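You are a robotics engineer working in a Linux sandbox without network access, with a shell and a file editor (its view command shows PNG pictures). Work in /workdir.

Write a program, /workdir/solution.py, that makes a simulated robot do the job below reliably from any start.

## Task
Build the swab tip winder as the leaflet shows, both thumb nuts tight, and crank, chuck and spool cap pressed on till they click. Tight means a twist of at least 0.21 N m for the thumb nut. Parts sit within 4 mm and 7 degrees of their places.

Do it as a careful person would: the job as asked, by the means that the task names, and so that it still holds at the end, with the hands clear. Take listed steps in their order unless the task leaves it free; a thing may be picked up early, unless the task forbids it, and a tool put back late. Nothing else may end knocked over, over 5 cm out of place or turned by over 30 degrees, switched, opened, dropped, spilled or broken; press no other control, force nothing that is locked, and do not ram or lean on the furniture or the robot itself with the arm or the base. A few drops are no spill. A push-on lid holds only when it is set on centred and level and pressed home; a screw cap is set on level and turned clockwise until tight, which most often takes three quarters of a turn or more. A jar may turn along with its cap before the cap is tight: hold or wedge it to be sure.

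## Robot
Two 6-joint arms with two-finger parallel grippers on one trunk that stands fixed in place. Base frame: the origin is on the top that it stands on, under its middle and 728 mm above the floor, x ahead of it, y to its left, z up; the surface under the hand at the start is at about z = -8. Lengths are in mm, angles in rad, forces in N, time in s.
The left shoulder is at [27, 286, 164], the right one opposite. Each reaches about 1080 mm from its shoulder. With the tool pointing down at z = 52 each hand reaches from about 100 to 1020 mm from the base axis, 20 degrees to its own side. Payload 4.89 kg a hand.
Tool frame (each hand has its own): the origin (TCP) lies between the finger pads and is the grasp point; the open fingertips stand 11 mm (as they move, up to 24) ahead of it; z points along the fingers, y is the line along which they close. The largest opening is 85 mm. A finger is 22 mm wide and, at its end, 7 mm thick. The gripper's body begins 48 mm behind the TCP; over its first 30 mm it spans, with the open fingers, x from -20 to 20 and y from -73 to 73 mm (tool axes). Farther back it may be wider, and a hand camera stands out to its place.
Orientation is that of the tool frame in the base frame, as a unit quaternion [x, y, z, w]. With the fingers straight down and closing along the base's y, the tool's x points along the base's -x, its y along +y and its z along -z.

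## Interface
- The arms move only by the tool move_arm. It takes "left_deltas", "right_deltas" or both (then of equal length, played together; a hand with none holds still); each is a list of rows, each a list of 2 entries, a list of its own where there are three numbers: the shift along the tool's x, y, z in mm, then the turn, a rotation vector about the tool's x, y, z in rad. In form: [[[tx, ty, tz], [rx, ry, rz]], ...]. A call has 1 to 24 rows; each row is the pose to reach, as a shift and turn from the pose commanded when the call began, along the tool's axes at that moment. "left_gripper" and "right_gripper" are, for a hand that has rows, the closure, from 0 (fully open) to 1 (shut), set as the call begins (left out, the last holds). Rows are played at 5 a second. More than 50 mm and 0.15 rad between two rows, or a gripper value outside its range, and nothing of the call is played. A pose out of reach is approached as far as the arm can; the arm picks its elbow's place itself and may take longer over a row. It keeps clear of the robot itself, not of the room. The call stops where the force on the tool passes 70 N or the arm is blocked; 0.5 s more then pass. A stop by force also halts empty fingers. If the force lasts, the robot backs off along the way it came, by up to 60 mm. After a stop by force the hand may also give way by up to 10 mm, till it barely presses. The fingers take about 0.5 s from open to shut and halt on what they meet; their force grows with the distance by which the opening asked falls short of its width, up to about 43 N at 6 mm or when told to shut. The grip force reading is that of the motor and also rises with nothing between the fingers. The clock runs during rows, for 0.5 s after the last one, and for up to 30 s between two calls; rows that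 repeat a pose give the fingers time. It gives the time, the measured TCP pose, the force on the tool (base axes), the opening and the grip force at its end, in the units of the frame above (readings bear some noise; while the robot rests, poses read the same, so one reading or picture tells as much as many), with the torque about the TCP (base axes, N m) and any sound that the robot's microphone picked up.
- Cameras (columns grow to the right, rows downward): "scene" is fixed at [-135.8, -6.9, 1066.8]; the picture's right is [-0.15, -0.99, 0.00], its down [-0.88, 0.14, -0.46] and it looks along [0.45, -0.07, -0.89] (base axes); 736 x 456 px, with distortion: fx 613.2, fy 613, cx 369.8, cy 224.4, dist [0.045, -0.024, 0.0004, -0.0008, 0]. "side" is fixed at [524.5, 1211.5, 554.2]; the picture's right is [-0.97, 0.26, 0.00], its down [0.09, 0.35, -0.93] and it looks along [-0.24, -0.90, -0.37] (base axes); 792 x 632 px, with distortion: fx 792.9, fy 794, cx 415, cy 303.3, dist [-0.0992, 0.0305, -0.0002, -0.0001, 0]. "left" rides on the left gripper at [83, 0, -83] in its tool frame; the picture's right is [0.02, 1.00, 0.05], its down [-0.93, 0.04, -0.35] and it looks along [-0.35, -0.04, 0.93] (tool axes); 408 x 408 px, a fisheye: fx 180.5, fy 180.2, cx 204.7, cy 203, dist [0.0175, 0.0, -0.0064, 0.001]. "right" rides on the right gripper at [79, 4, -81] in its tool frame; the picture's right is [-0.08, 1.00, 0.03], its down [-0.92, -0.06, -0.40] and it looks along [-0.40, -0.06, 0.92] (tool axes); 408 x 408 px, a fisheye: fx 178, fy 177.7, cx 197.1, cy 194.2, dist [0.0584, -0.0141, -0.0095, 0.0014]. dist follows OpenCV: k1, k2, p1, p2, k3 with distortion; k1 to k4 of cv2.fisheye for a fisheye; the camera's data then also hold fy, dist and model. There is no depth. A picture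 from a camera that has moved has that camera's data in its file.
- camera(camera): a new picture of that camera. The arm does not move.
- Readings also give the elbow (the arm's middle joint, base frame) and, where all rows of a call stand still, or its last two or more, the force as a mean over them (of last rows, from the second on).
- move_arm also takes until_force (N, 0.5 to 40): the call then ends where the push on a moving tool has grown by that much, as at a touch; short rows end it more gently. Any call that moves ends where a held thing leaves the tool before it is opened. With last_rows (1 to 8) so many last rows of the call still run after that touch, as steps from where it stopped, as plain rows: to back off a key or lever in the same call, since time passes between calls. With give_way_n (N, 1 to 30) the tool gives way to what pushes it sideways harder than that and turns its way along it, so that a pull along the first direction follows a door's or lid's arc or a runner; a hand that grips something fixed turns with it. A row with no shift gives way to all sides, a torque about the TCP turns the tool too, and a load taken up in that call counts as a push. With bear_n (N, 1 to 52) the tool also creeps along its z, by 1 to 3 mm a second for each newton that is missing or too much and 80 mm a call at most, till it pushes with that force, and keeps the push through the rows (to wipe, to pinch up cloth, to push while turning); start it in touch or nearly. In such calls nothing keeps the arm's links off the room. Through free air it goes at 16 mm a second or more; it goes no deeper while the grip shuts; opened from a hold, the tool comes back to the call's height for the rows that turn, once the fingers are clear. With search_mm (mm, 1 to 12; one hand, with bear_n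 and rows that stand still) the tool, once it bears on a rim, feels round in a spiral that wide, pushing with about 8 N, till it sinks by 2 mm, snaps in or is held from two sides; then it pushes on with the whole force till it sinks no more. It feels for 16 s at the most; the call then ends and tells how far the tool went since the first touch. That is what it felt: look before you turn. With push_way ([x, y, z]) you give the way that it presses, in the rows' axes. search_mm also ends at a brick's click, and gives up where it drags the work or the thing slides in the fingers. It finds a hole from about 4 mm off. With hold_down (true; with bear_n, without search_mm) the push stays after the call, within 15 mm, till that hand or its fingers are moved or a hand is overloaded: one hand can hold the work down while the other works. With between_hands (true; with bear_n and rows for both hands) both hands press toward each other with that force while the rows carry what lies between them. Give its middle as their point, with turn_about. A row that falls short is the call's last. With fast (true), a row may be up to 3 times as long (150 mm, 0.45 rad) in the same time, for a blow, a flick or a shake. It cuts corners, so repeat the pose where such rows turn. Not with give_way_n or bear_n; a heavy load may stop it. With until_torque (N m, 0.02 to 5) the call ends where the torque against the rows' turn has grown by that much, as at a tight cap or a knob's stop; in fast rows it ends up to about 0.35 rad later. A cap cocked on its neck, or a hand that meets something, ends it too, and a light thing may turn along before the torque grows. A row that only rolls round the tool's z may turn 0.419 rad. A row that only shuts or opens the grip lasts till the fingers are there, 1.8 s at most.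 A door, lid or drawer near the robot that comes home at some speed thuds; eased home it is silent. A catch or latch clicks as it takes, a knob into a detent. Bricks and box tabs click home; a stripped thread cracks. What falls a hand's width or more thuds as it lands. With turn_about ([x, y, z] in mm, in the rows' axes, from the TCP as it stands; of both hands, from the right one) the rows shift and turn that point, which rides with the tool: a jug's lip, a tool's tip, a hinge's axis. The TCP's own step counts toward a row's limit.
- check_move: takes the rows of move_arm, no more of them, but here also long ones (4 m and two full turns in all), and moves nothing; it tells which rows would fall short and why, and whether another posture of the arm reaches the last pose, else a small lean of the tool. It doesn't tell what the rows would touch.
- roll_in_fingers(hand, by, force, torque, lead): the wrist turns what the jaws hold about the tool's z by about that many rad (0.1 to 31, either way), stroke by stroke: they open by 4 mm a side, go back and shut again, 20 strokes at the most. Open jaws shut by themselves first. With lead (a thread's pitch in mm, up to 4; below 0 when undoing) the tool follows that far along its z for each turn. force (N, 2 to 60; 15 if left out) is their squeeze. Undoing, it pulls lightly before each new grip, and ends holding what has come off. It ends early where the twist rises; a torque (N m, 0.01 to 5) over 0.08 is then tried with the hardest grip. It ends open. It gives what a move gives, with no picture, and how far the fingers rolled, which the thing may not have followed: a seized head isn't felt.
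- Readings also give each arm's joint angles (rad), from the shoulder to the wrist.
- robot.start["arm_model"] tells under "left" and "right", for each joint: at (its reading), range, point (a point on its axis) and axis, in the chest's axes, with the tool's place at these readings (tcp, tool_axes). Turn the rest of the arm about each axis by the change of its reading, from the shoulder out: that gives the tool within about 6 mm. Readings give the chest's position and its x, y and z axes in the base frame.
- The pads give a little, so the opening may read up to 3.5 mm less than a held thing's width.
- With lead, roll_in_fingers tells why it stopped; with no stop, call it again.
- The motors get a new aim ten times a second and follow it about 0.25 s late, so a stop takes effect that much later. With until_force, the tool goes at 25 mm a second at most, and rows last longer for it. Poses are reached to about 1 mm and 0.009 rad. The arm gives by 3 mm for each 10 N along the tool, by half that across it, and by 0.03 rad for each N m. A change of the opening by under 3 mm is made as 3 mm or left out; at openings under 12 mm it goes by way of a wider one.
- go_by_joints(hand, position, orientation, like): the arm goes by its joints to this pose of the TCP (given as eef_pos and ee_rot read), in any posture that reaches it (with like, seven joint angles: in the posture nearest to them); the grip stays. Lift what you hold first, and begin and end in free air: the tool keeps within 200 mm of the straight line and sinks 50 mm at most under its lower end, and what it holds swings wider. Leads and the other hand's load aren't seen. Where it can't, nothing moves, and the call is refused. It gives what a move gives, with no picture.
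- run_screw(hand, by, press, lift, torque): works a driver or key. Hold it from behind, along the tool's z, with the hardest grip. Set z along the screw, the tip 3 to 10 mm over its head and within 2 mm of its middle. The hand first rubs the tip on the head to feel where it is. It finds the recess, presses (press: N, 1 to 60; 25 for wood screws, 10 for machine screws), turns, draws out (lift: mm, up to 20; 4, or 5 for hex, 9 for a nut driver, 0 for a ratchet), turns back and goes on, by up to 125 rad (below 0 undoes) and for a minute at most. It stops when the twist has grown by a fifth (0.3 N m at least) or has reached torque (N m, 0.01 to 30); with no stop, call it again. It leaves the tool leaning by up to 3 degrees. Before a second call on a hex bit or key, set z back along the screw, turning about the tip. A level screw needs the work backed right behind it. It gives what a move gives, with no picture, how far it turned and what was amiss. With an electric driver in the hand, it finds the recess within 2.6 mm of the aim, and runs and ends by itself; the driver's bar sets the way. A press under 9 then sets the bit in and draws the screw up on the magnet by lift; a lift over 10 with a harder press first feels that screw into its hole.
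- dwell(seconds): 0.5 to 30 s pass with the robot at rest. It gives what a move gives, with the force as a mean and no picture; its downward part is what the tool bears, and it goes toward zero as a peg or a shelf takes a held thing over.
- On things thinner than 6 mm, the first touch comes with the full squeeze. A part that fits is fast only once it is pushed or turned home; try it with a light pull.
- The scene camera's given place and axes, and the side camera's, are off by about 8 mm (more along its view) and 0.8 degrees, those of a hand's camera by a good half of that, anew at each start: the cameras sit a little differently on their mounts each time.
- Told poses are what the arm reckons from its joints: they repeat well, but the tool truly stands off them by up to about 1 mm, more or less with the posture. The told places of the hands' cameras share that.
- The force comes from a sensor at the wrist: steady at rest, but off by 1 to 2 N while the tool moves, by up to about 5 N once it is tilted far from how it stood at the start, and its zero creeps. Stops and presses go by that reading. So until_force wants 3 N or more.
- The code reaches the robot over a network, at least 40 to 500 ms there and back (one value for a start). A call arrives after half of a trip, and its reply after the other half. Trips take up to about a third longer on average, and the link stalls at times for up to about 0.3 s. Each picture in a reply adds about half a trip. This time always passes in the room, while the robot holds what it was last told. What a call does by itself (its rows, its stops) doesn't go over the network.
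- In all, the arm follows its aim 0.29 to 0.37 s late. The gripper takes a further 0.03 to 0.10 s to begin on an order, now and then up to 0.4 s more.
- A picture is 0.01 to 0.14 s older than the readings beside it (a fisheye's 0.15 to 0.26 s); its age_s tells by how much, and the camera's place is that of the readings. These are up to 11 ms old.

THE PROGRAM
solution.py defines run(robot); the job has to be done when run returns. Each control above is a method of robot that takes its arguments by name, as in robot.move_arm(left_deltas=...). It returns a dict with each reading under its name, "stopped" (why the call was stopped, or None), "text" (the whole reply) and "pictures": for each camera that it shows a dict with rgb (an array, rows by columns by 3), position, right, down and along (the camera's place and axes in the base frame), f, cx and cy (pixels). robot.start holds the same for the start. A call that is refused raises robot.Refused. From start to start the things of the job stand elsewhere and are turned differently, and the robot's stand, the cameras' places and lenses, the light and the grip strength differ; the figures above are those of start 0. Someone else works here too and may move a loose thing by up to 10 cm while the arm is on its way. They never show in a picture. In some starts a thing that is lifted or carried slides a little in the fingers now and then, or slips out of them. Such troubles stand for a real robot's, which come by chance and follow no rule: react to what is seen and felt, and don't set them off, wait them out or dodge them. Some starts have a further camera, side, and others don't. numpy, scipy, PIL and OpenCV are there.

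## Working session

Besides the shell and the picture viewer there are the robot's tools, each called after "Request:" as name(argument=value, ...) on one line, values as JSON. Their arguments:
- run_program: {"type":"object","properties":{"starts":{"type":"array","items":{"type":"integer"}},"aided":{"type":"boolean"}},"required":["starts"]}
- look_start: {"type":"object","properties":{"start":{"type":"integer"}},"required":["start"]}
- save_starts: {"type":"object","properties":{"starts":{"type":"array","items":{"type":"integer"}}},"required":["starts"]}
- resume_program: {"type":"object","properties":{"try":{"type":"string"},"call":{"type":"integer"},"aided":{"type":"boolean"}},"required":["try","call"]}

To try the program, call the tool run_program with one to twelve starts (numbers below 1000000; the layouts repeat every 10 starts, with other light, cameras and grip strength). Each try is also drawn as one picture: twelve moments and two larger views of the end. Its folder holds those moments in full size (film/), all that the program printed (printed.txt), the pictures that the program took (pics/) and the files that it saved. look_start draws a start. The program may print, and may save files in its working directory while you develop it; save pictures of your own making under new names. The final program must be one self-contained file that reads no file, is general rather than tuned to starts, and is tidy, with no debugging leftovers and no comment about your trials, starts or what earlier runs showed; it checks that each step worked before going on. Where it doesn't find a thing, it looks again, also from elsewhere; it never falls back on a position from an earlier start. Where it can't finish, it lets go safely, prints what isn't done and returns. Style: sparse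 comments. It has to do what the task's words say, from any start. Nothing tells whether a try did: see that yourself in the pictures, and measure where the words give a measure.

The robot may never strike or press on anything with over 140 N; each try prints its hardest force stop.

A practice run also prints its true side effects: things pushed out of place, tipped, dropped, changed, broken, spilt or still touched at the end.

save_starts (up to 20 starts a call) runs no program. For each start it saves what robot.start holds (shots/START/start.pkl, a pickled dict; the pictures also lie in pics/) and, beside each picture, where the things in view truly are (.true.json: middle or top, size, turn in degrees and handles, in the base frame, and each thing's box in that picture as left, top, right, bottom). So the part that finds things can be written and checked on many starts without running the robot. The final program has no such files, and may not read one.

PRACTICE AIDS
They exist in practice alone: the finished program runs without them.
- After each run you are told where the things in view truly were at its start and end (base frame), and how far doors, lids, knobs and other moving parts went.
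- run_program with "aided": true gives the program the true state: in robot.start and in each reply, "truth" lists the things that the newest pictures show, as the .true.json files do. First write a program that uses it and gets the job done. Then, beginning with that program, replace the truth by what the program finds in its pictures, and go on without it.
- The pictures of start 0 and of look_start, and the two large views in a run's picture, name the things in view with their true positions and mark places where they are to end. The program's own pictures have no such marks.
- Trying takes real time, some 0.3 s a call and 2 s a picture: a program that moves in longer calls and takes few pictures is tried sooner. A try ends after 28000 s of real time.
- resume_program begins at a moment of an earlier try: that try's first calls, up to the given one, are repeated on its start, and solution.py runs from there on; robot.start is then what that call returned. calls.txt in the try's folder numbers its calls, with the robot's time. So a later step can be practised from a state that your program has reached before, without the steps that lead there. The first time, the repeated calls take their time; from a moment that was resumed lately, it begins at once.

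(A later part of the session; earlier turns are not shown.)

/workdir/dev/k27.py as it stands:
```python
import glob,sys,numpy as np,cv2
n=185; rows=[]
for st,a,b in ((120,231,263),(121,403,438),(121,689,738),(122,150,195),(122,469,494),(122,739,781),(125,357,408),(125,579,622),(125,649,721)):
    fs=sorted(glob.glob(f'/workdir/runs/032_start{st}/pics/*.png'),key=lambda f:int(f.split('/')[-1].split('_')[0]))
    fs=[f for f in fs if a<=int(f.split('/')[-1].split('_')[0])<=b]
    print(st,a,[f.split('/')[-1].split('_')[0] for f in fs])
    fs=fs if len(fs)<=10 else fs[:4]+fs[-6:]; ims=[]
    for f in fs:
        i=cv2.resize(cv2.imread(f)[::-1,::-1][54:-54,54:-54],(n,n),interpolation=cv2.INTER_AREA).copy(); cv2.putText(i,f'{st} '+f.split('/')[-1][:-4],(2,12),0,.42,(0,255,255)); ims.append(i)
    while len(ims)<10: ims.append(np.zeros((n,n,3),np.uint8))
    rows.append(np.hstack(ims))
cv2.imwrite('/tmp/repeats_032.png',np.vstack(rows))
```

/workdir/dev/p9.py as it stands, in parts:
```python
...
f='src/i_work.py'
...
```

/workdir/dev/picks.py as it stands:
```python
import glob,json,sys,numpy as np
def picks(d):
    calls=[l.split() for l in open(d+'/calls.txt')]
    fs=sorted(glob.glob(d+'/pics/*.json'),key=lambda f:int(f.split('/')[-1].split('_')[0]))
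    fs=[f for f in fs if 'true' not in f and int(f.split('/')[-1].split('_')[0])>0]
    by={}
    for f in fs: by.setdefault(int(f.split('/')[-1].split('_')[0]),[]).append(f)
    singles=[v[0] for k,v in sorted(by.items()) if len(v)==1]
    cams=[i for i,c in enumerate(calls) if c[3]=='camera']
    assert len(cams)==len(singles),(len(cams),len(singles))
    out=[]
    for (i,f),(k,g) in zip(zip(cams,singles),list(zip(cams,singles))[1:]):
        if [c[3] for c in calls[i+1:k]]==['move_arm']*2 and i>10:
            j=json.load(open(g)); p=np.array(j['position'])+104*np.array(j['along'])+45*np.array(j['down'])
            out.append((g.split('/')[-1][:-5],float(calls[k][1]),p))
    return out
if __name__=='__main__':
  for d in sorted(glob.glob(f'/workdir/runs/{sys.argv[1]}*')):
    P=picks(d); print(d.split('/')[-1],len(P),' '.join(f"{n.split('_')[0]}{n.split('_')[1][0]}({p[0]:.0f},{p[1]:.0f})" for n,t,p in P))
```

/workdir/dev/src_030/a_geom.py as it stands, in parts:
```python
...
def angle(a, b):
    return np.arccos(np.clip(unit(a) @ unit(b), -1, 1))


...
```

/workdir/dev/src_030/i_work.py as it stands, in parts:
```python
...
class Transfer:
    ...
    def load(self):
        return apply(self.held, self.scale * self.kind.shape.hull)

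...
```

View /tmp/sleeve_123.png

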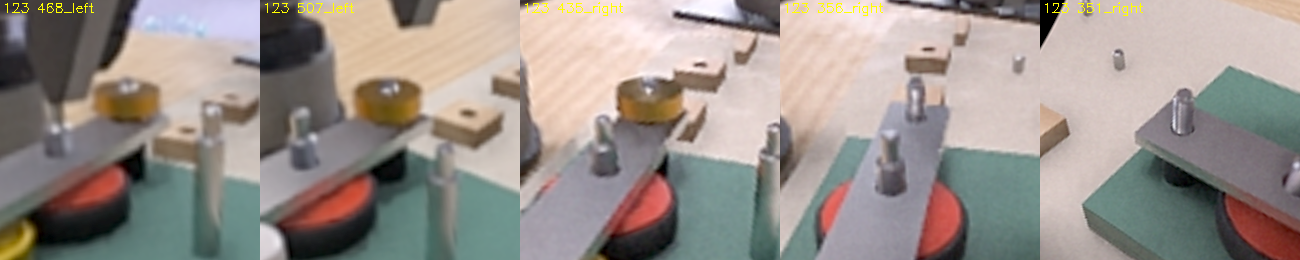

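View /tmp/repeats_032.png

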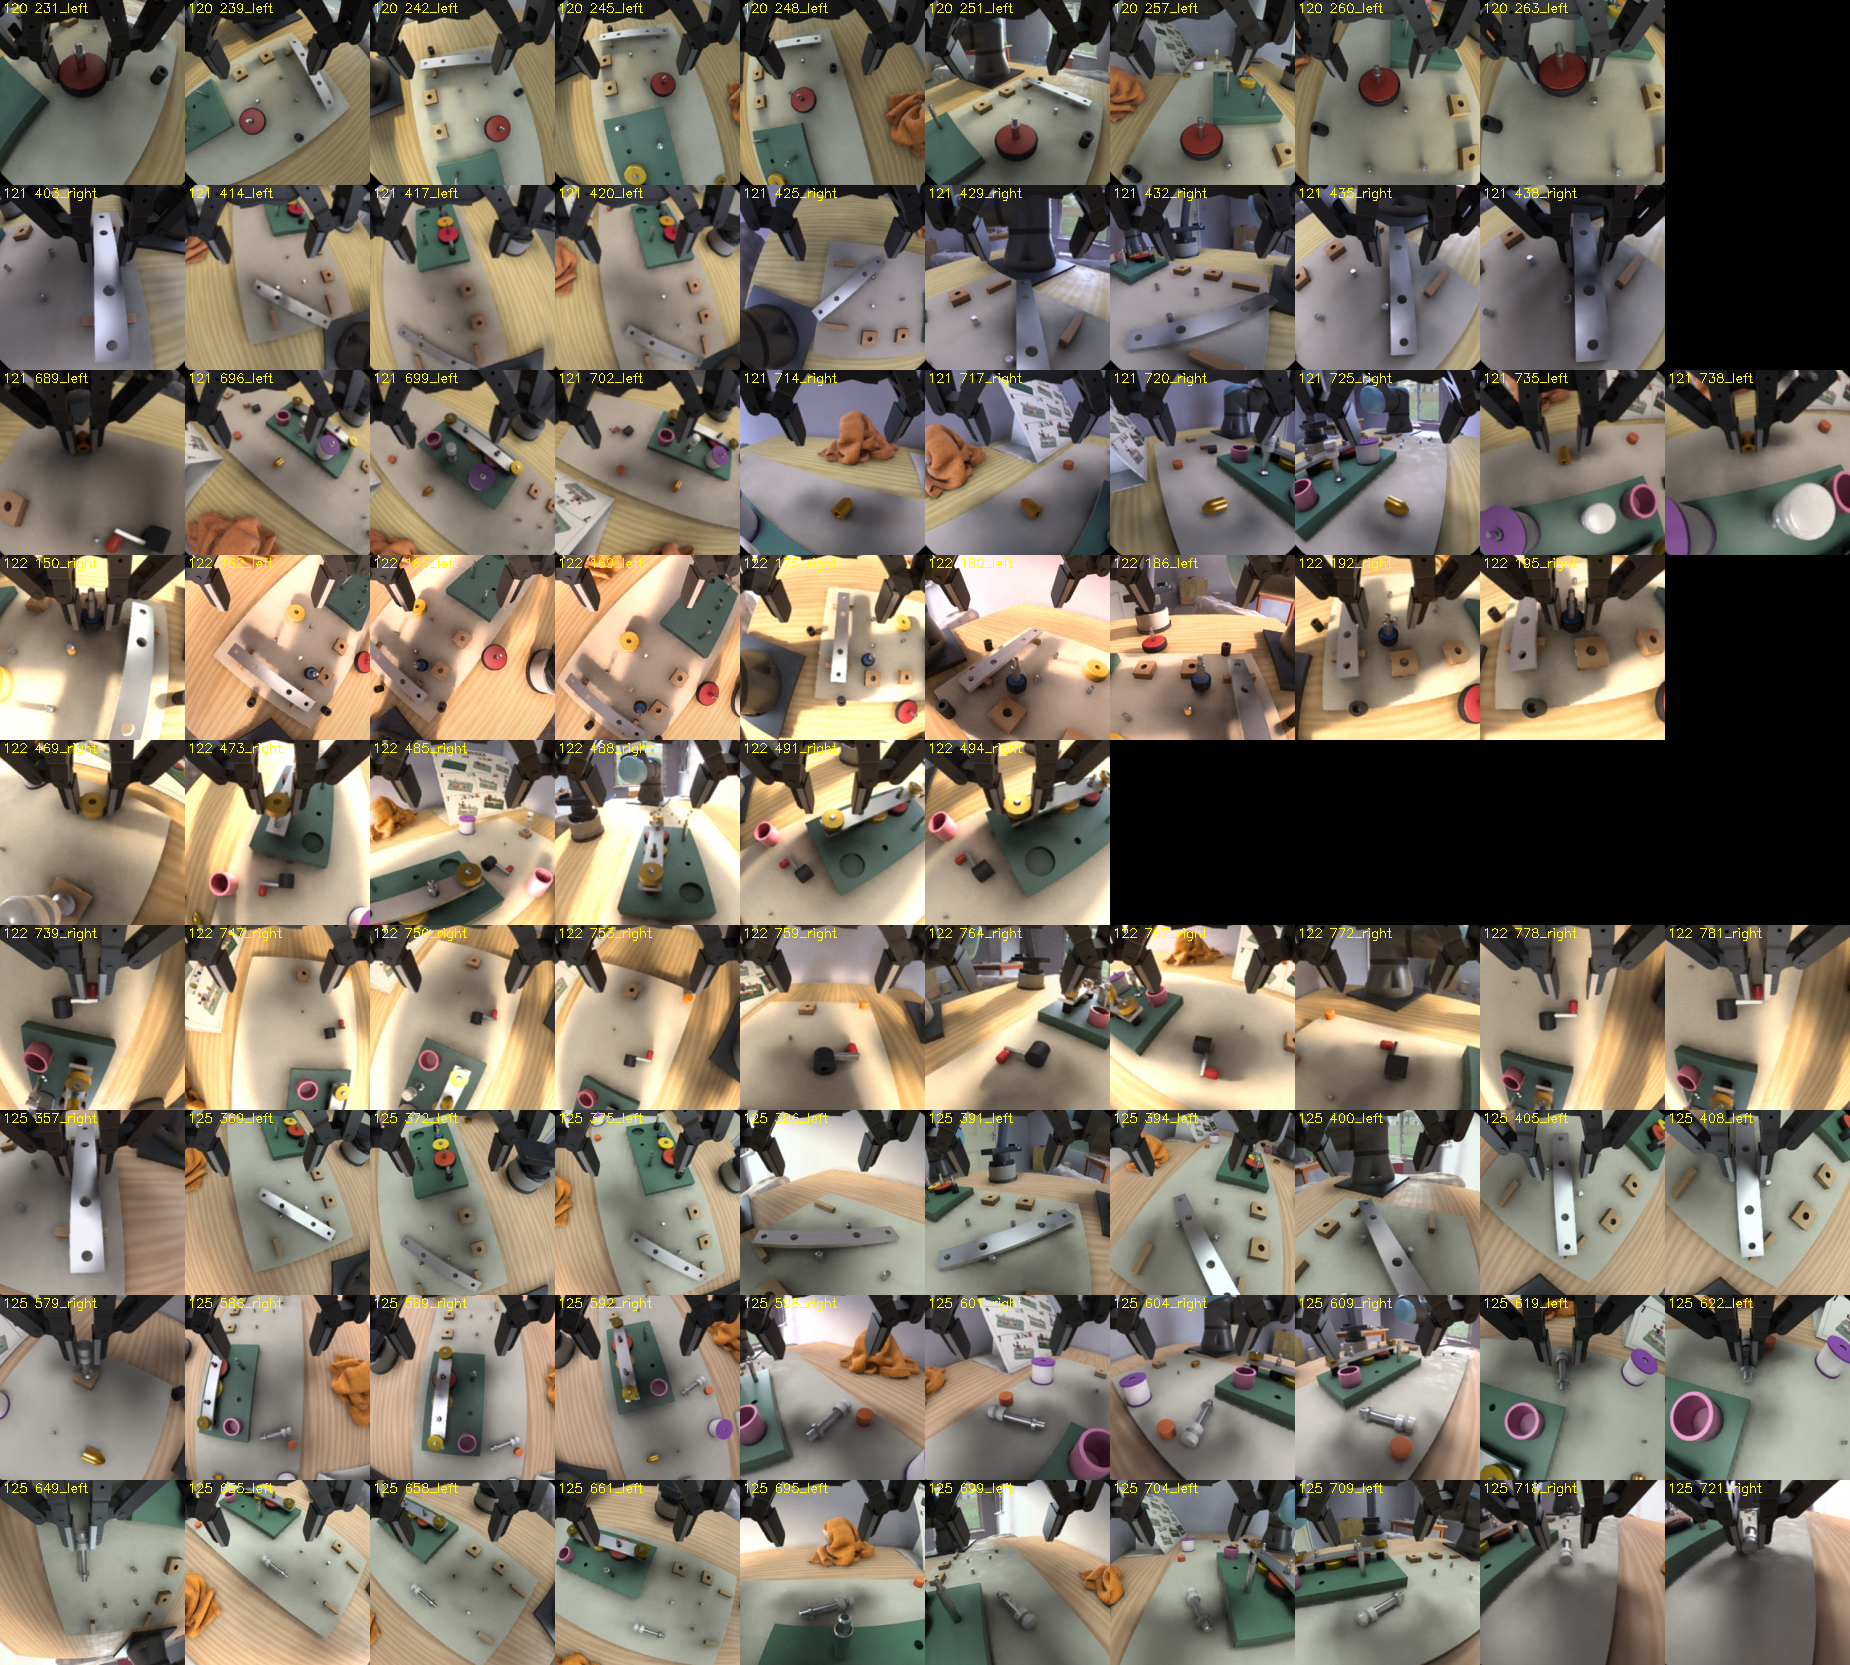

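```bash
cd /workdir/dev && export OMP_NUM_THREADS=1 OPENBLAS_NUM_THREADS=1 && cat > k28.py <<'E'
from picks import *
for d in sorted(glob.glob('/workdir/runs/032_*')):
    fs=sorted([f for f in glob.glob(d+'/pics/*.json') if 'true' not in f],key=lambda f:int(f.split('/')[-1].split('_')[0]))
    num=[int(f.split('/')[-1].split('_')[0]) for f in fs]; fs=[f for f,n in zip(fs,num) if num.count(n)==1]; names=[f.split('/')[-1][:-5] for f in fs]
    print(d[-3:],'search right after a pick:',[n for n,t,p in picks(d) if min(json.load(open(f))['position'][2] for f in fs[names.index(n)+1:][:3])>205])
END={ # red, idler, blue, spool, post, cup, nutA, nutB, chuck, cap, bar, crank; headings of bar, crank
120:"227 95 43,222 47 32,218 14 43,286 94 44,277 22 48,270 -35 30,233 142 57,214 -28 57,218 14 76,286 93 73,223 57 48,229 109 81;-96 -98",
121:"183 9 43,190 -38 32,nan nan nan,239 22 45,250 -47 49,256 -104 31,176 55 58,202 -111 58,195 -70 76,239 22 73,188 -29 48,181 23 81;-81 -83",
122:"227 -14 40,238 -60 29,245 -91 40,281 3 42,297 -65 46,309 -120 28,216 31 55,255 -132 55,245 -91 72,281 3 70,235 -51 45,225 0 77;-77 -81",
123:"153 -47 44,163 -94 33,nan nan nan,208 -28 45,225 -99 49,236 -154 31,141 -1 58,182 -168 58,172 -126 76,208 -29 74,161 -84 49,149 -33 82;-76 -77",
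124:"243 95 43,234 48 32,227 15 43,302 87 45,288 17 49,273 -38 30,253 141 58,219 -27 58,227 15 76,301 88 74,236 58 48,248 108 81;-102 -107",
125:"215 -26 40,224 -72 29,230 -103 40,269 -10 41,283 -79 45,291 -134 27,206 20 54,238 -144 54,230 -103 72,269 -10 70,222 -63 45,213 -12 77;-79 -84",
126:"209 -21 44,217 -70 33,222 -104 44,268 -7 46,279 -80 50,287 -138 31,201 28 60,229 -148 60,222 -104 79,268 -7 76,214 -59 50,207 -6 84;-81 -81",
127:"173 7 43,182 -41 32,189 -74 43,230 24 44,244 -47 49,254 -105 30,163 55 58,198 -117 58,189 -74 76,230 24 74,181 -31 48,170 22 82;-78 -80",
128:"190 -14 49,197 -63 37,201 -97 49,249 -1 50,259 -74 54,265 -132 35,184 35 64,207 -140 64,201 -97 82,249 -1 80,194 -53 54,188 1 88;-83 -82",
129:"209 -12 45,220 -59 34,228 -92 45,265 6 47,282 -65 51,294 -122 32,198 35 60,238 -135 60,228 -92 79,265 6 76,217 -50 50,205 3 84;-77 -77"}
M=np.array([(-45,-25,19.5),(5,-25,9),(40,-25,19.5),(-50,36,21),(25,36,25.25),(85,34,7),(-95,-25,35),(85,-25,35),(40,-25,54),(-50,36,52.5),(-5,-25,25),(-60.5,-25,59.5)])
for st,t in END.items():
    P=np.array([r.split() for r in t.split(';')[0].split(',')],float); ok=~np.isnan(P[:,0]); p=P[ok]; m=M[ok]
    A=np.column_stack([m[:,0]+1j*m[:,1],np.ones(len(m))]); w=p[:,0]+1j*p[:,1]; c=np.linalg.lstsq(A,w,rcond=None)[0]
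    dz=p[:,2]-abs(c[0])*m[:,2]; dz-=np.median(dz)
    print(st,'worst sideways %.1f mm, height %.1f mm; bar, crank heading off'%(abs(A@c-w).max(),abs(dz).max()),(np.array(t.split(';')[1].split(),float)-np.degrees(np.angle(c[0]))).round(1))
E
python k28.py; sed -i 's/^for st,a,b in .*/for st,a,b in ((121,205,245),(121,246,290),(126,212,260),(128,205,258)):/' k27.py; python k27.py >/dev/null
```

```text
120 search right after a pick: ['231_left']
121 search right after a pick: ['403_right', '689_left']
122 search right after a pick: ['150_right', '739_right']
123 search right after a pick: []
124 search right after a pick: []
125 search right after a pick: ['357_right', '579_right', '649_left']
126 search right after a pick: []
127 search right after a pick: []
128 search right after a pick: []
129 search right after a pick: []
120 worst sideways 0.9 mm, height 1.0 mm; bar, crank heading off [ 0.3 -1.7]
121 worst sideways 1.0 mm, height 1.6 mm; bar, crank heading off [ 0.3 -1.7]
122 worst sideways 1.3 mm, height 1.2 mm; bar, crank heading off [-0.2 -4.2]
123 worst sideways 0.8 mm, height 0.8 mm; bar, crank heading off [ 0.3 -0.7]
124 worst sideways 1.6 mm, height 1.1 mm; bar, crank heading off [-0.3 -5.3]
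125 worst sideways 0.9 mm, height 1.1 mm; bar, crank heading off [-0. -5.]
126 worst sideways 1.5 mm, height 1.1 mm; bar, crank heading off [0. 0.]
127 worst sideways 0.8 mm, height 0.9 mm; bar, crank heading off [ 0.5 -1.5]
128 worst sideways 1.3 mm, height 1.3 mm; bar, crank heading off [-0.7  0.3]
129 worst sideways 0.7 mm, height 1.0 mm; bar, crank heading off [-0.3 -0.3]
```

View /tmp/repeats_032.png

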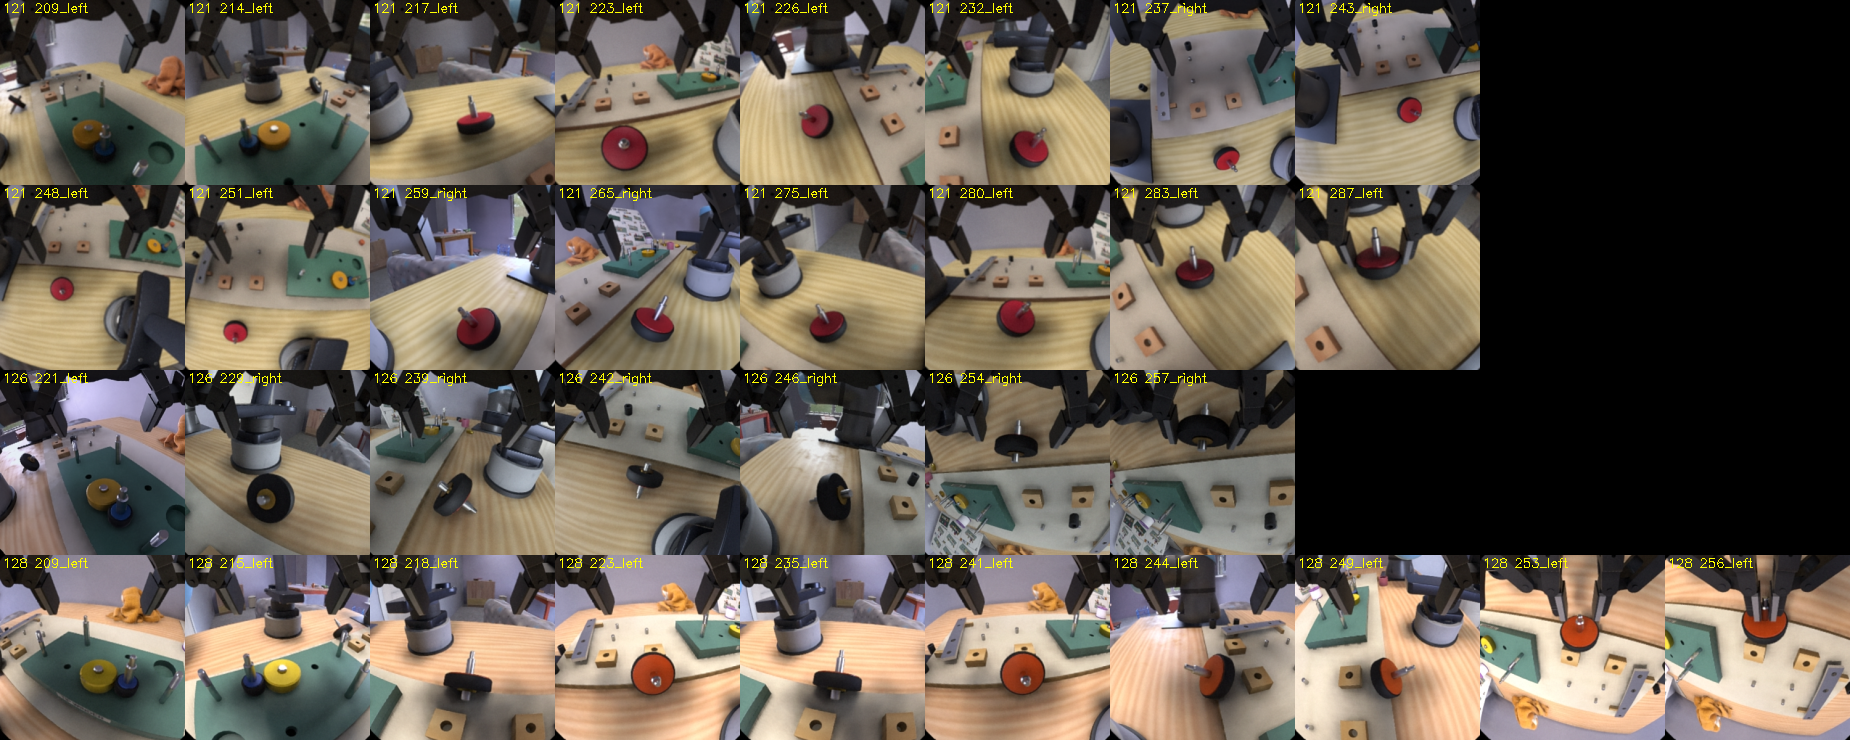

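```bash
cd /workdir && md5sum solution.py runs/032_start120/solution.py runs/032_start129/solution.py; grep -nE "open\(|pickle|imwrite|truth|print\(|^import|^from" solution.py; grep -n "#" solution.py
```

```text
3071e865350272600d89d6b5cebbae6f  solution.py
3071e865350272600d89d6b5cebbae6f  runs/032_start120/solution.py
3071e865350272600d89d6b5cebbae6f  runs/032_start129/solution.py
2:import contextlib
3:import copy
4:import itertools
5:import re
6:from functools import cached_property, lru_cache
8:import cv2
9:import numpy as np
10:from scipy import ndimage
11:from scipy.spatial.distance import cdist
12:from scipy.spatial.transform import Rotation
1882:        print(f"Stopped: {trouble}. Not fitted: {', '.join(step.kind.name for step in STEPS[done:])}.")
24:# ---------------------------------------------------------------- geometry
100:# ---------------------------------------------------------------- arm kinematics
150:# ---------------------------------------------------------------- shapes
267:# ---------------------------------------------------------------- the kit
268:# Drawing sizes; the kit's scale is measured. The plate's frame lies in the middle of its top face.
350:# ---------------------------------------------------------------- pictures
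384:# Middle and half range of each hue against the board, in the plane of log(red / green) and log(yellow / blue).
530:# ---------------------------------------------------------------- keeping clear
612:# ---------------------------------------------------------------- the robot
801:# ---------------------------------------------------------------- the bench
807:# Ways to look at a point: distance, elevation, lean of the tool.
1067:# ---------------------------------------------------------------- finding parts
1386:# ---------------------------------------------------------------- planning grips
1520:    # Shutting jaws swing a small lying part into line.
1545:# ---------------------------------------------------------------- handling a part
1816:# ---------------------------------------------------------------- the job
```

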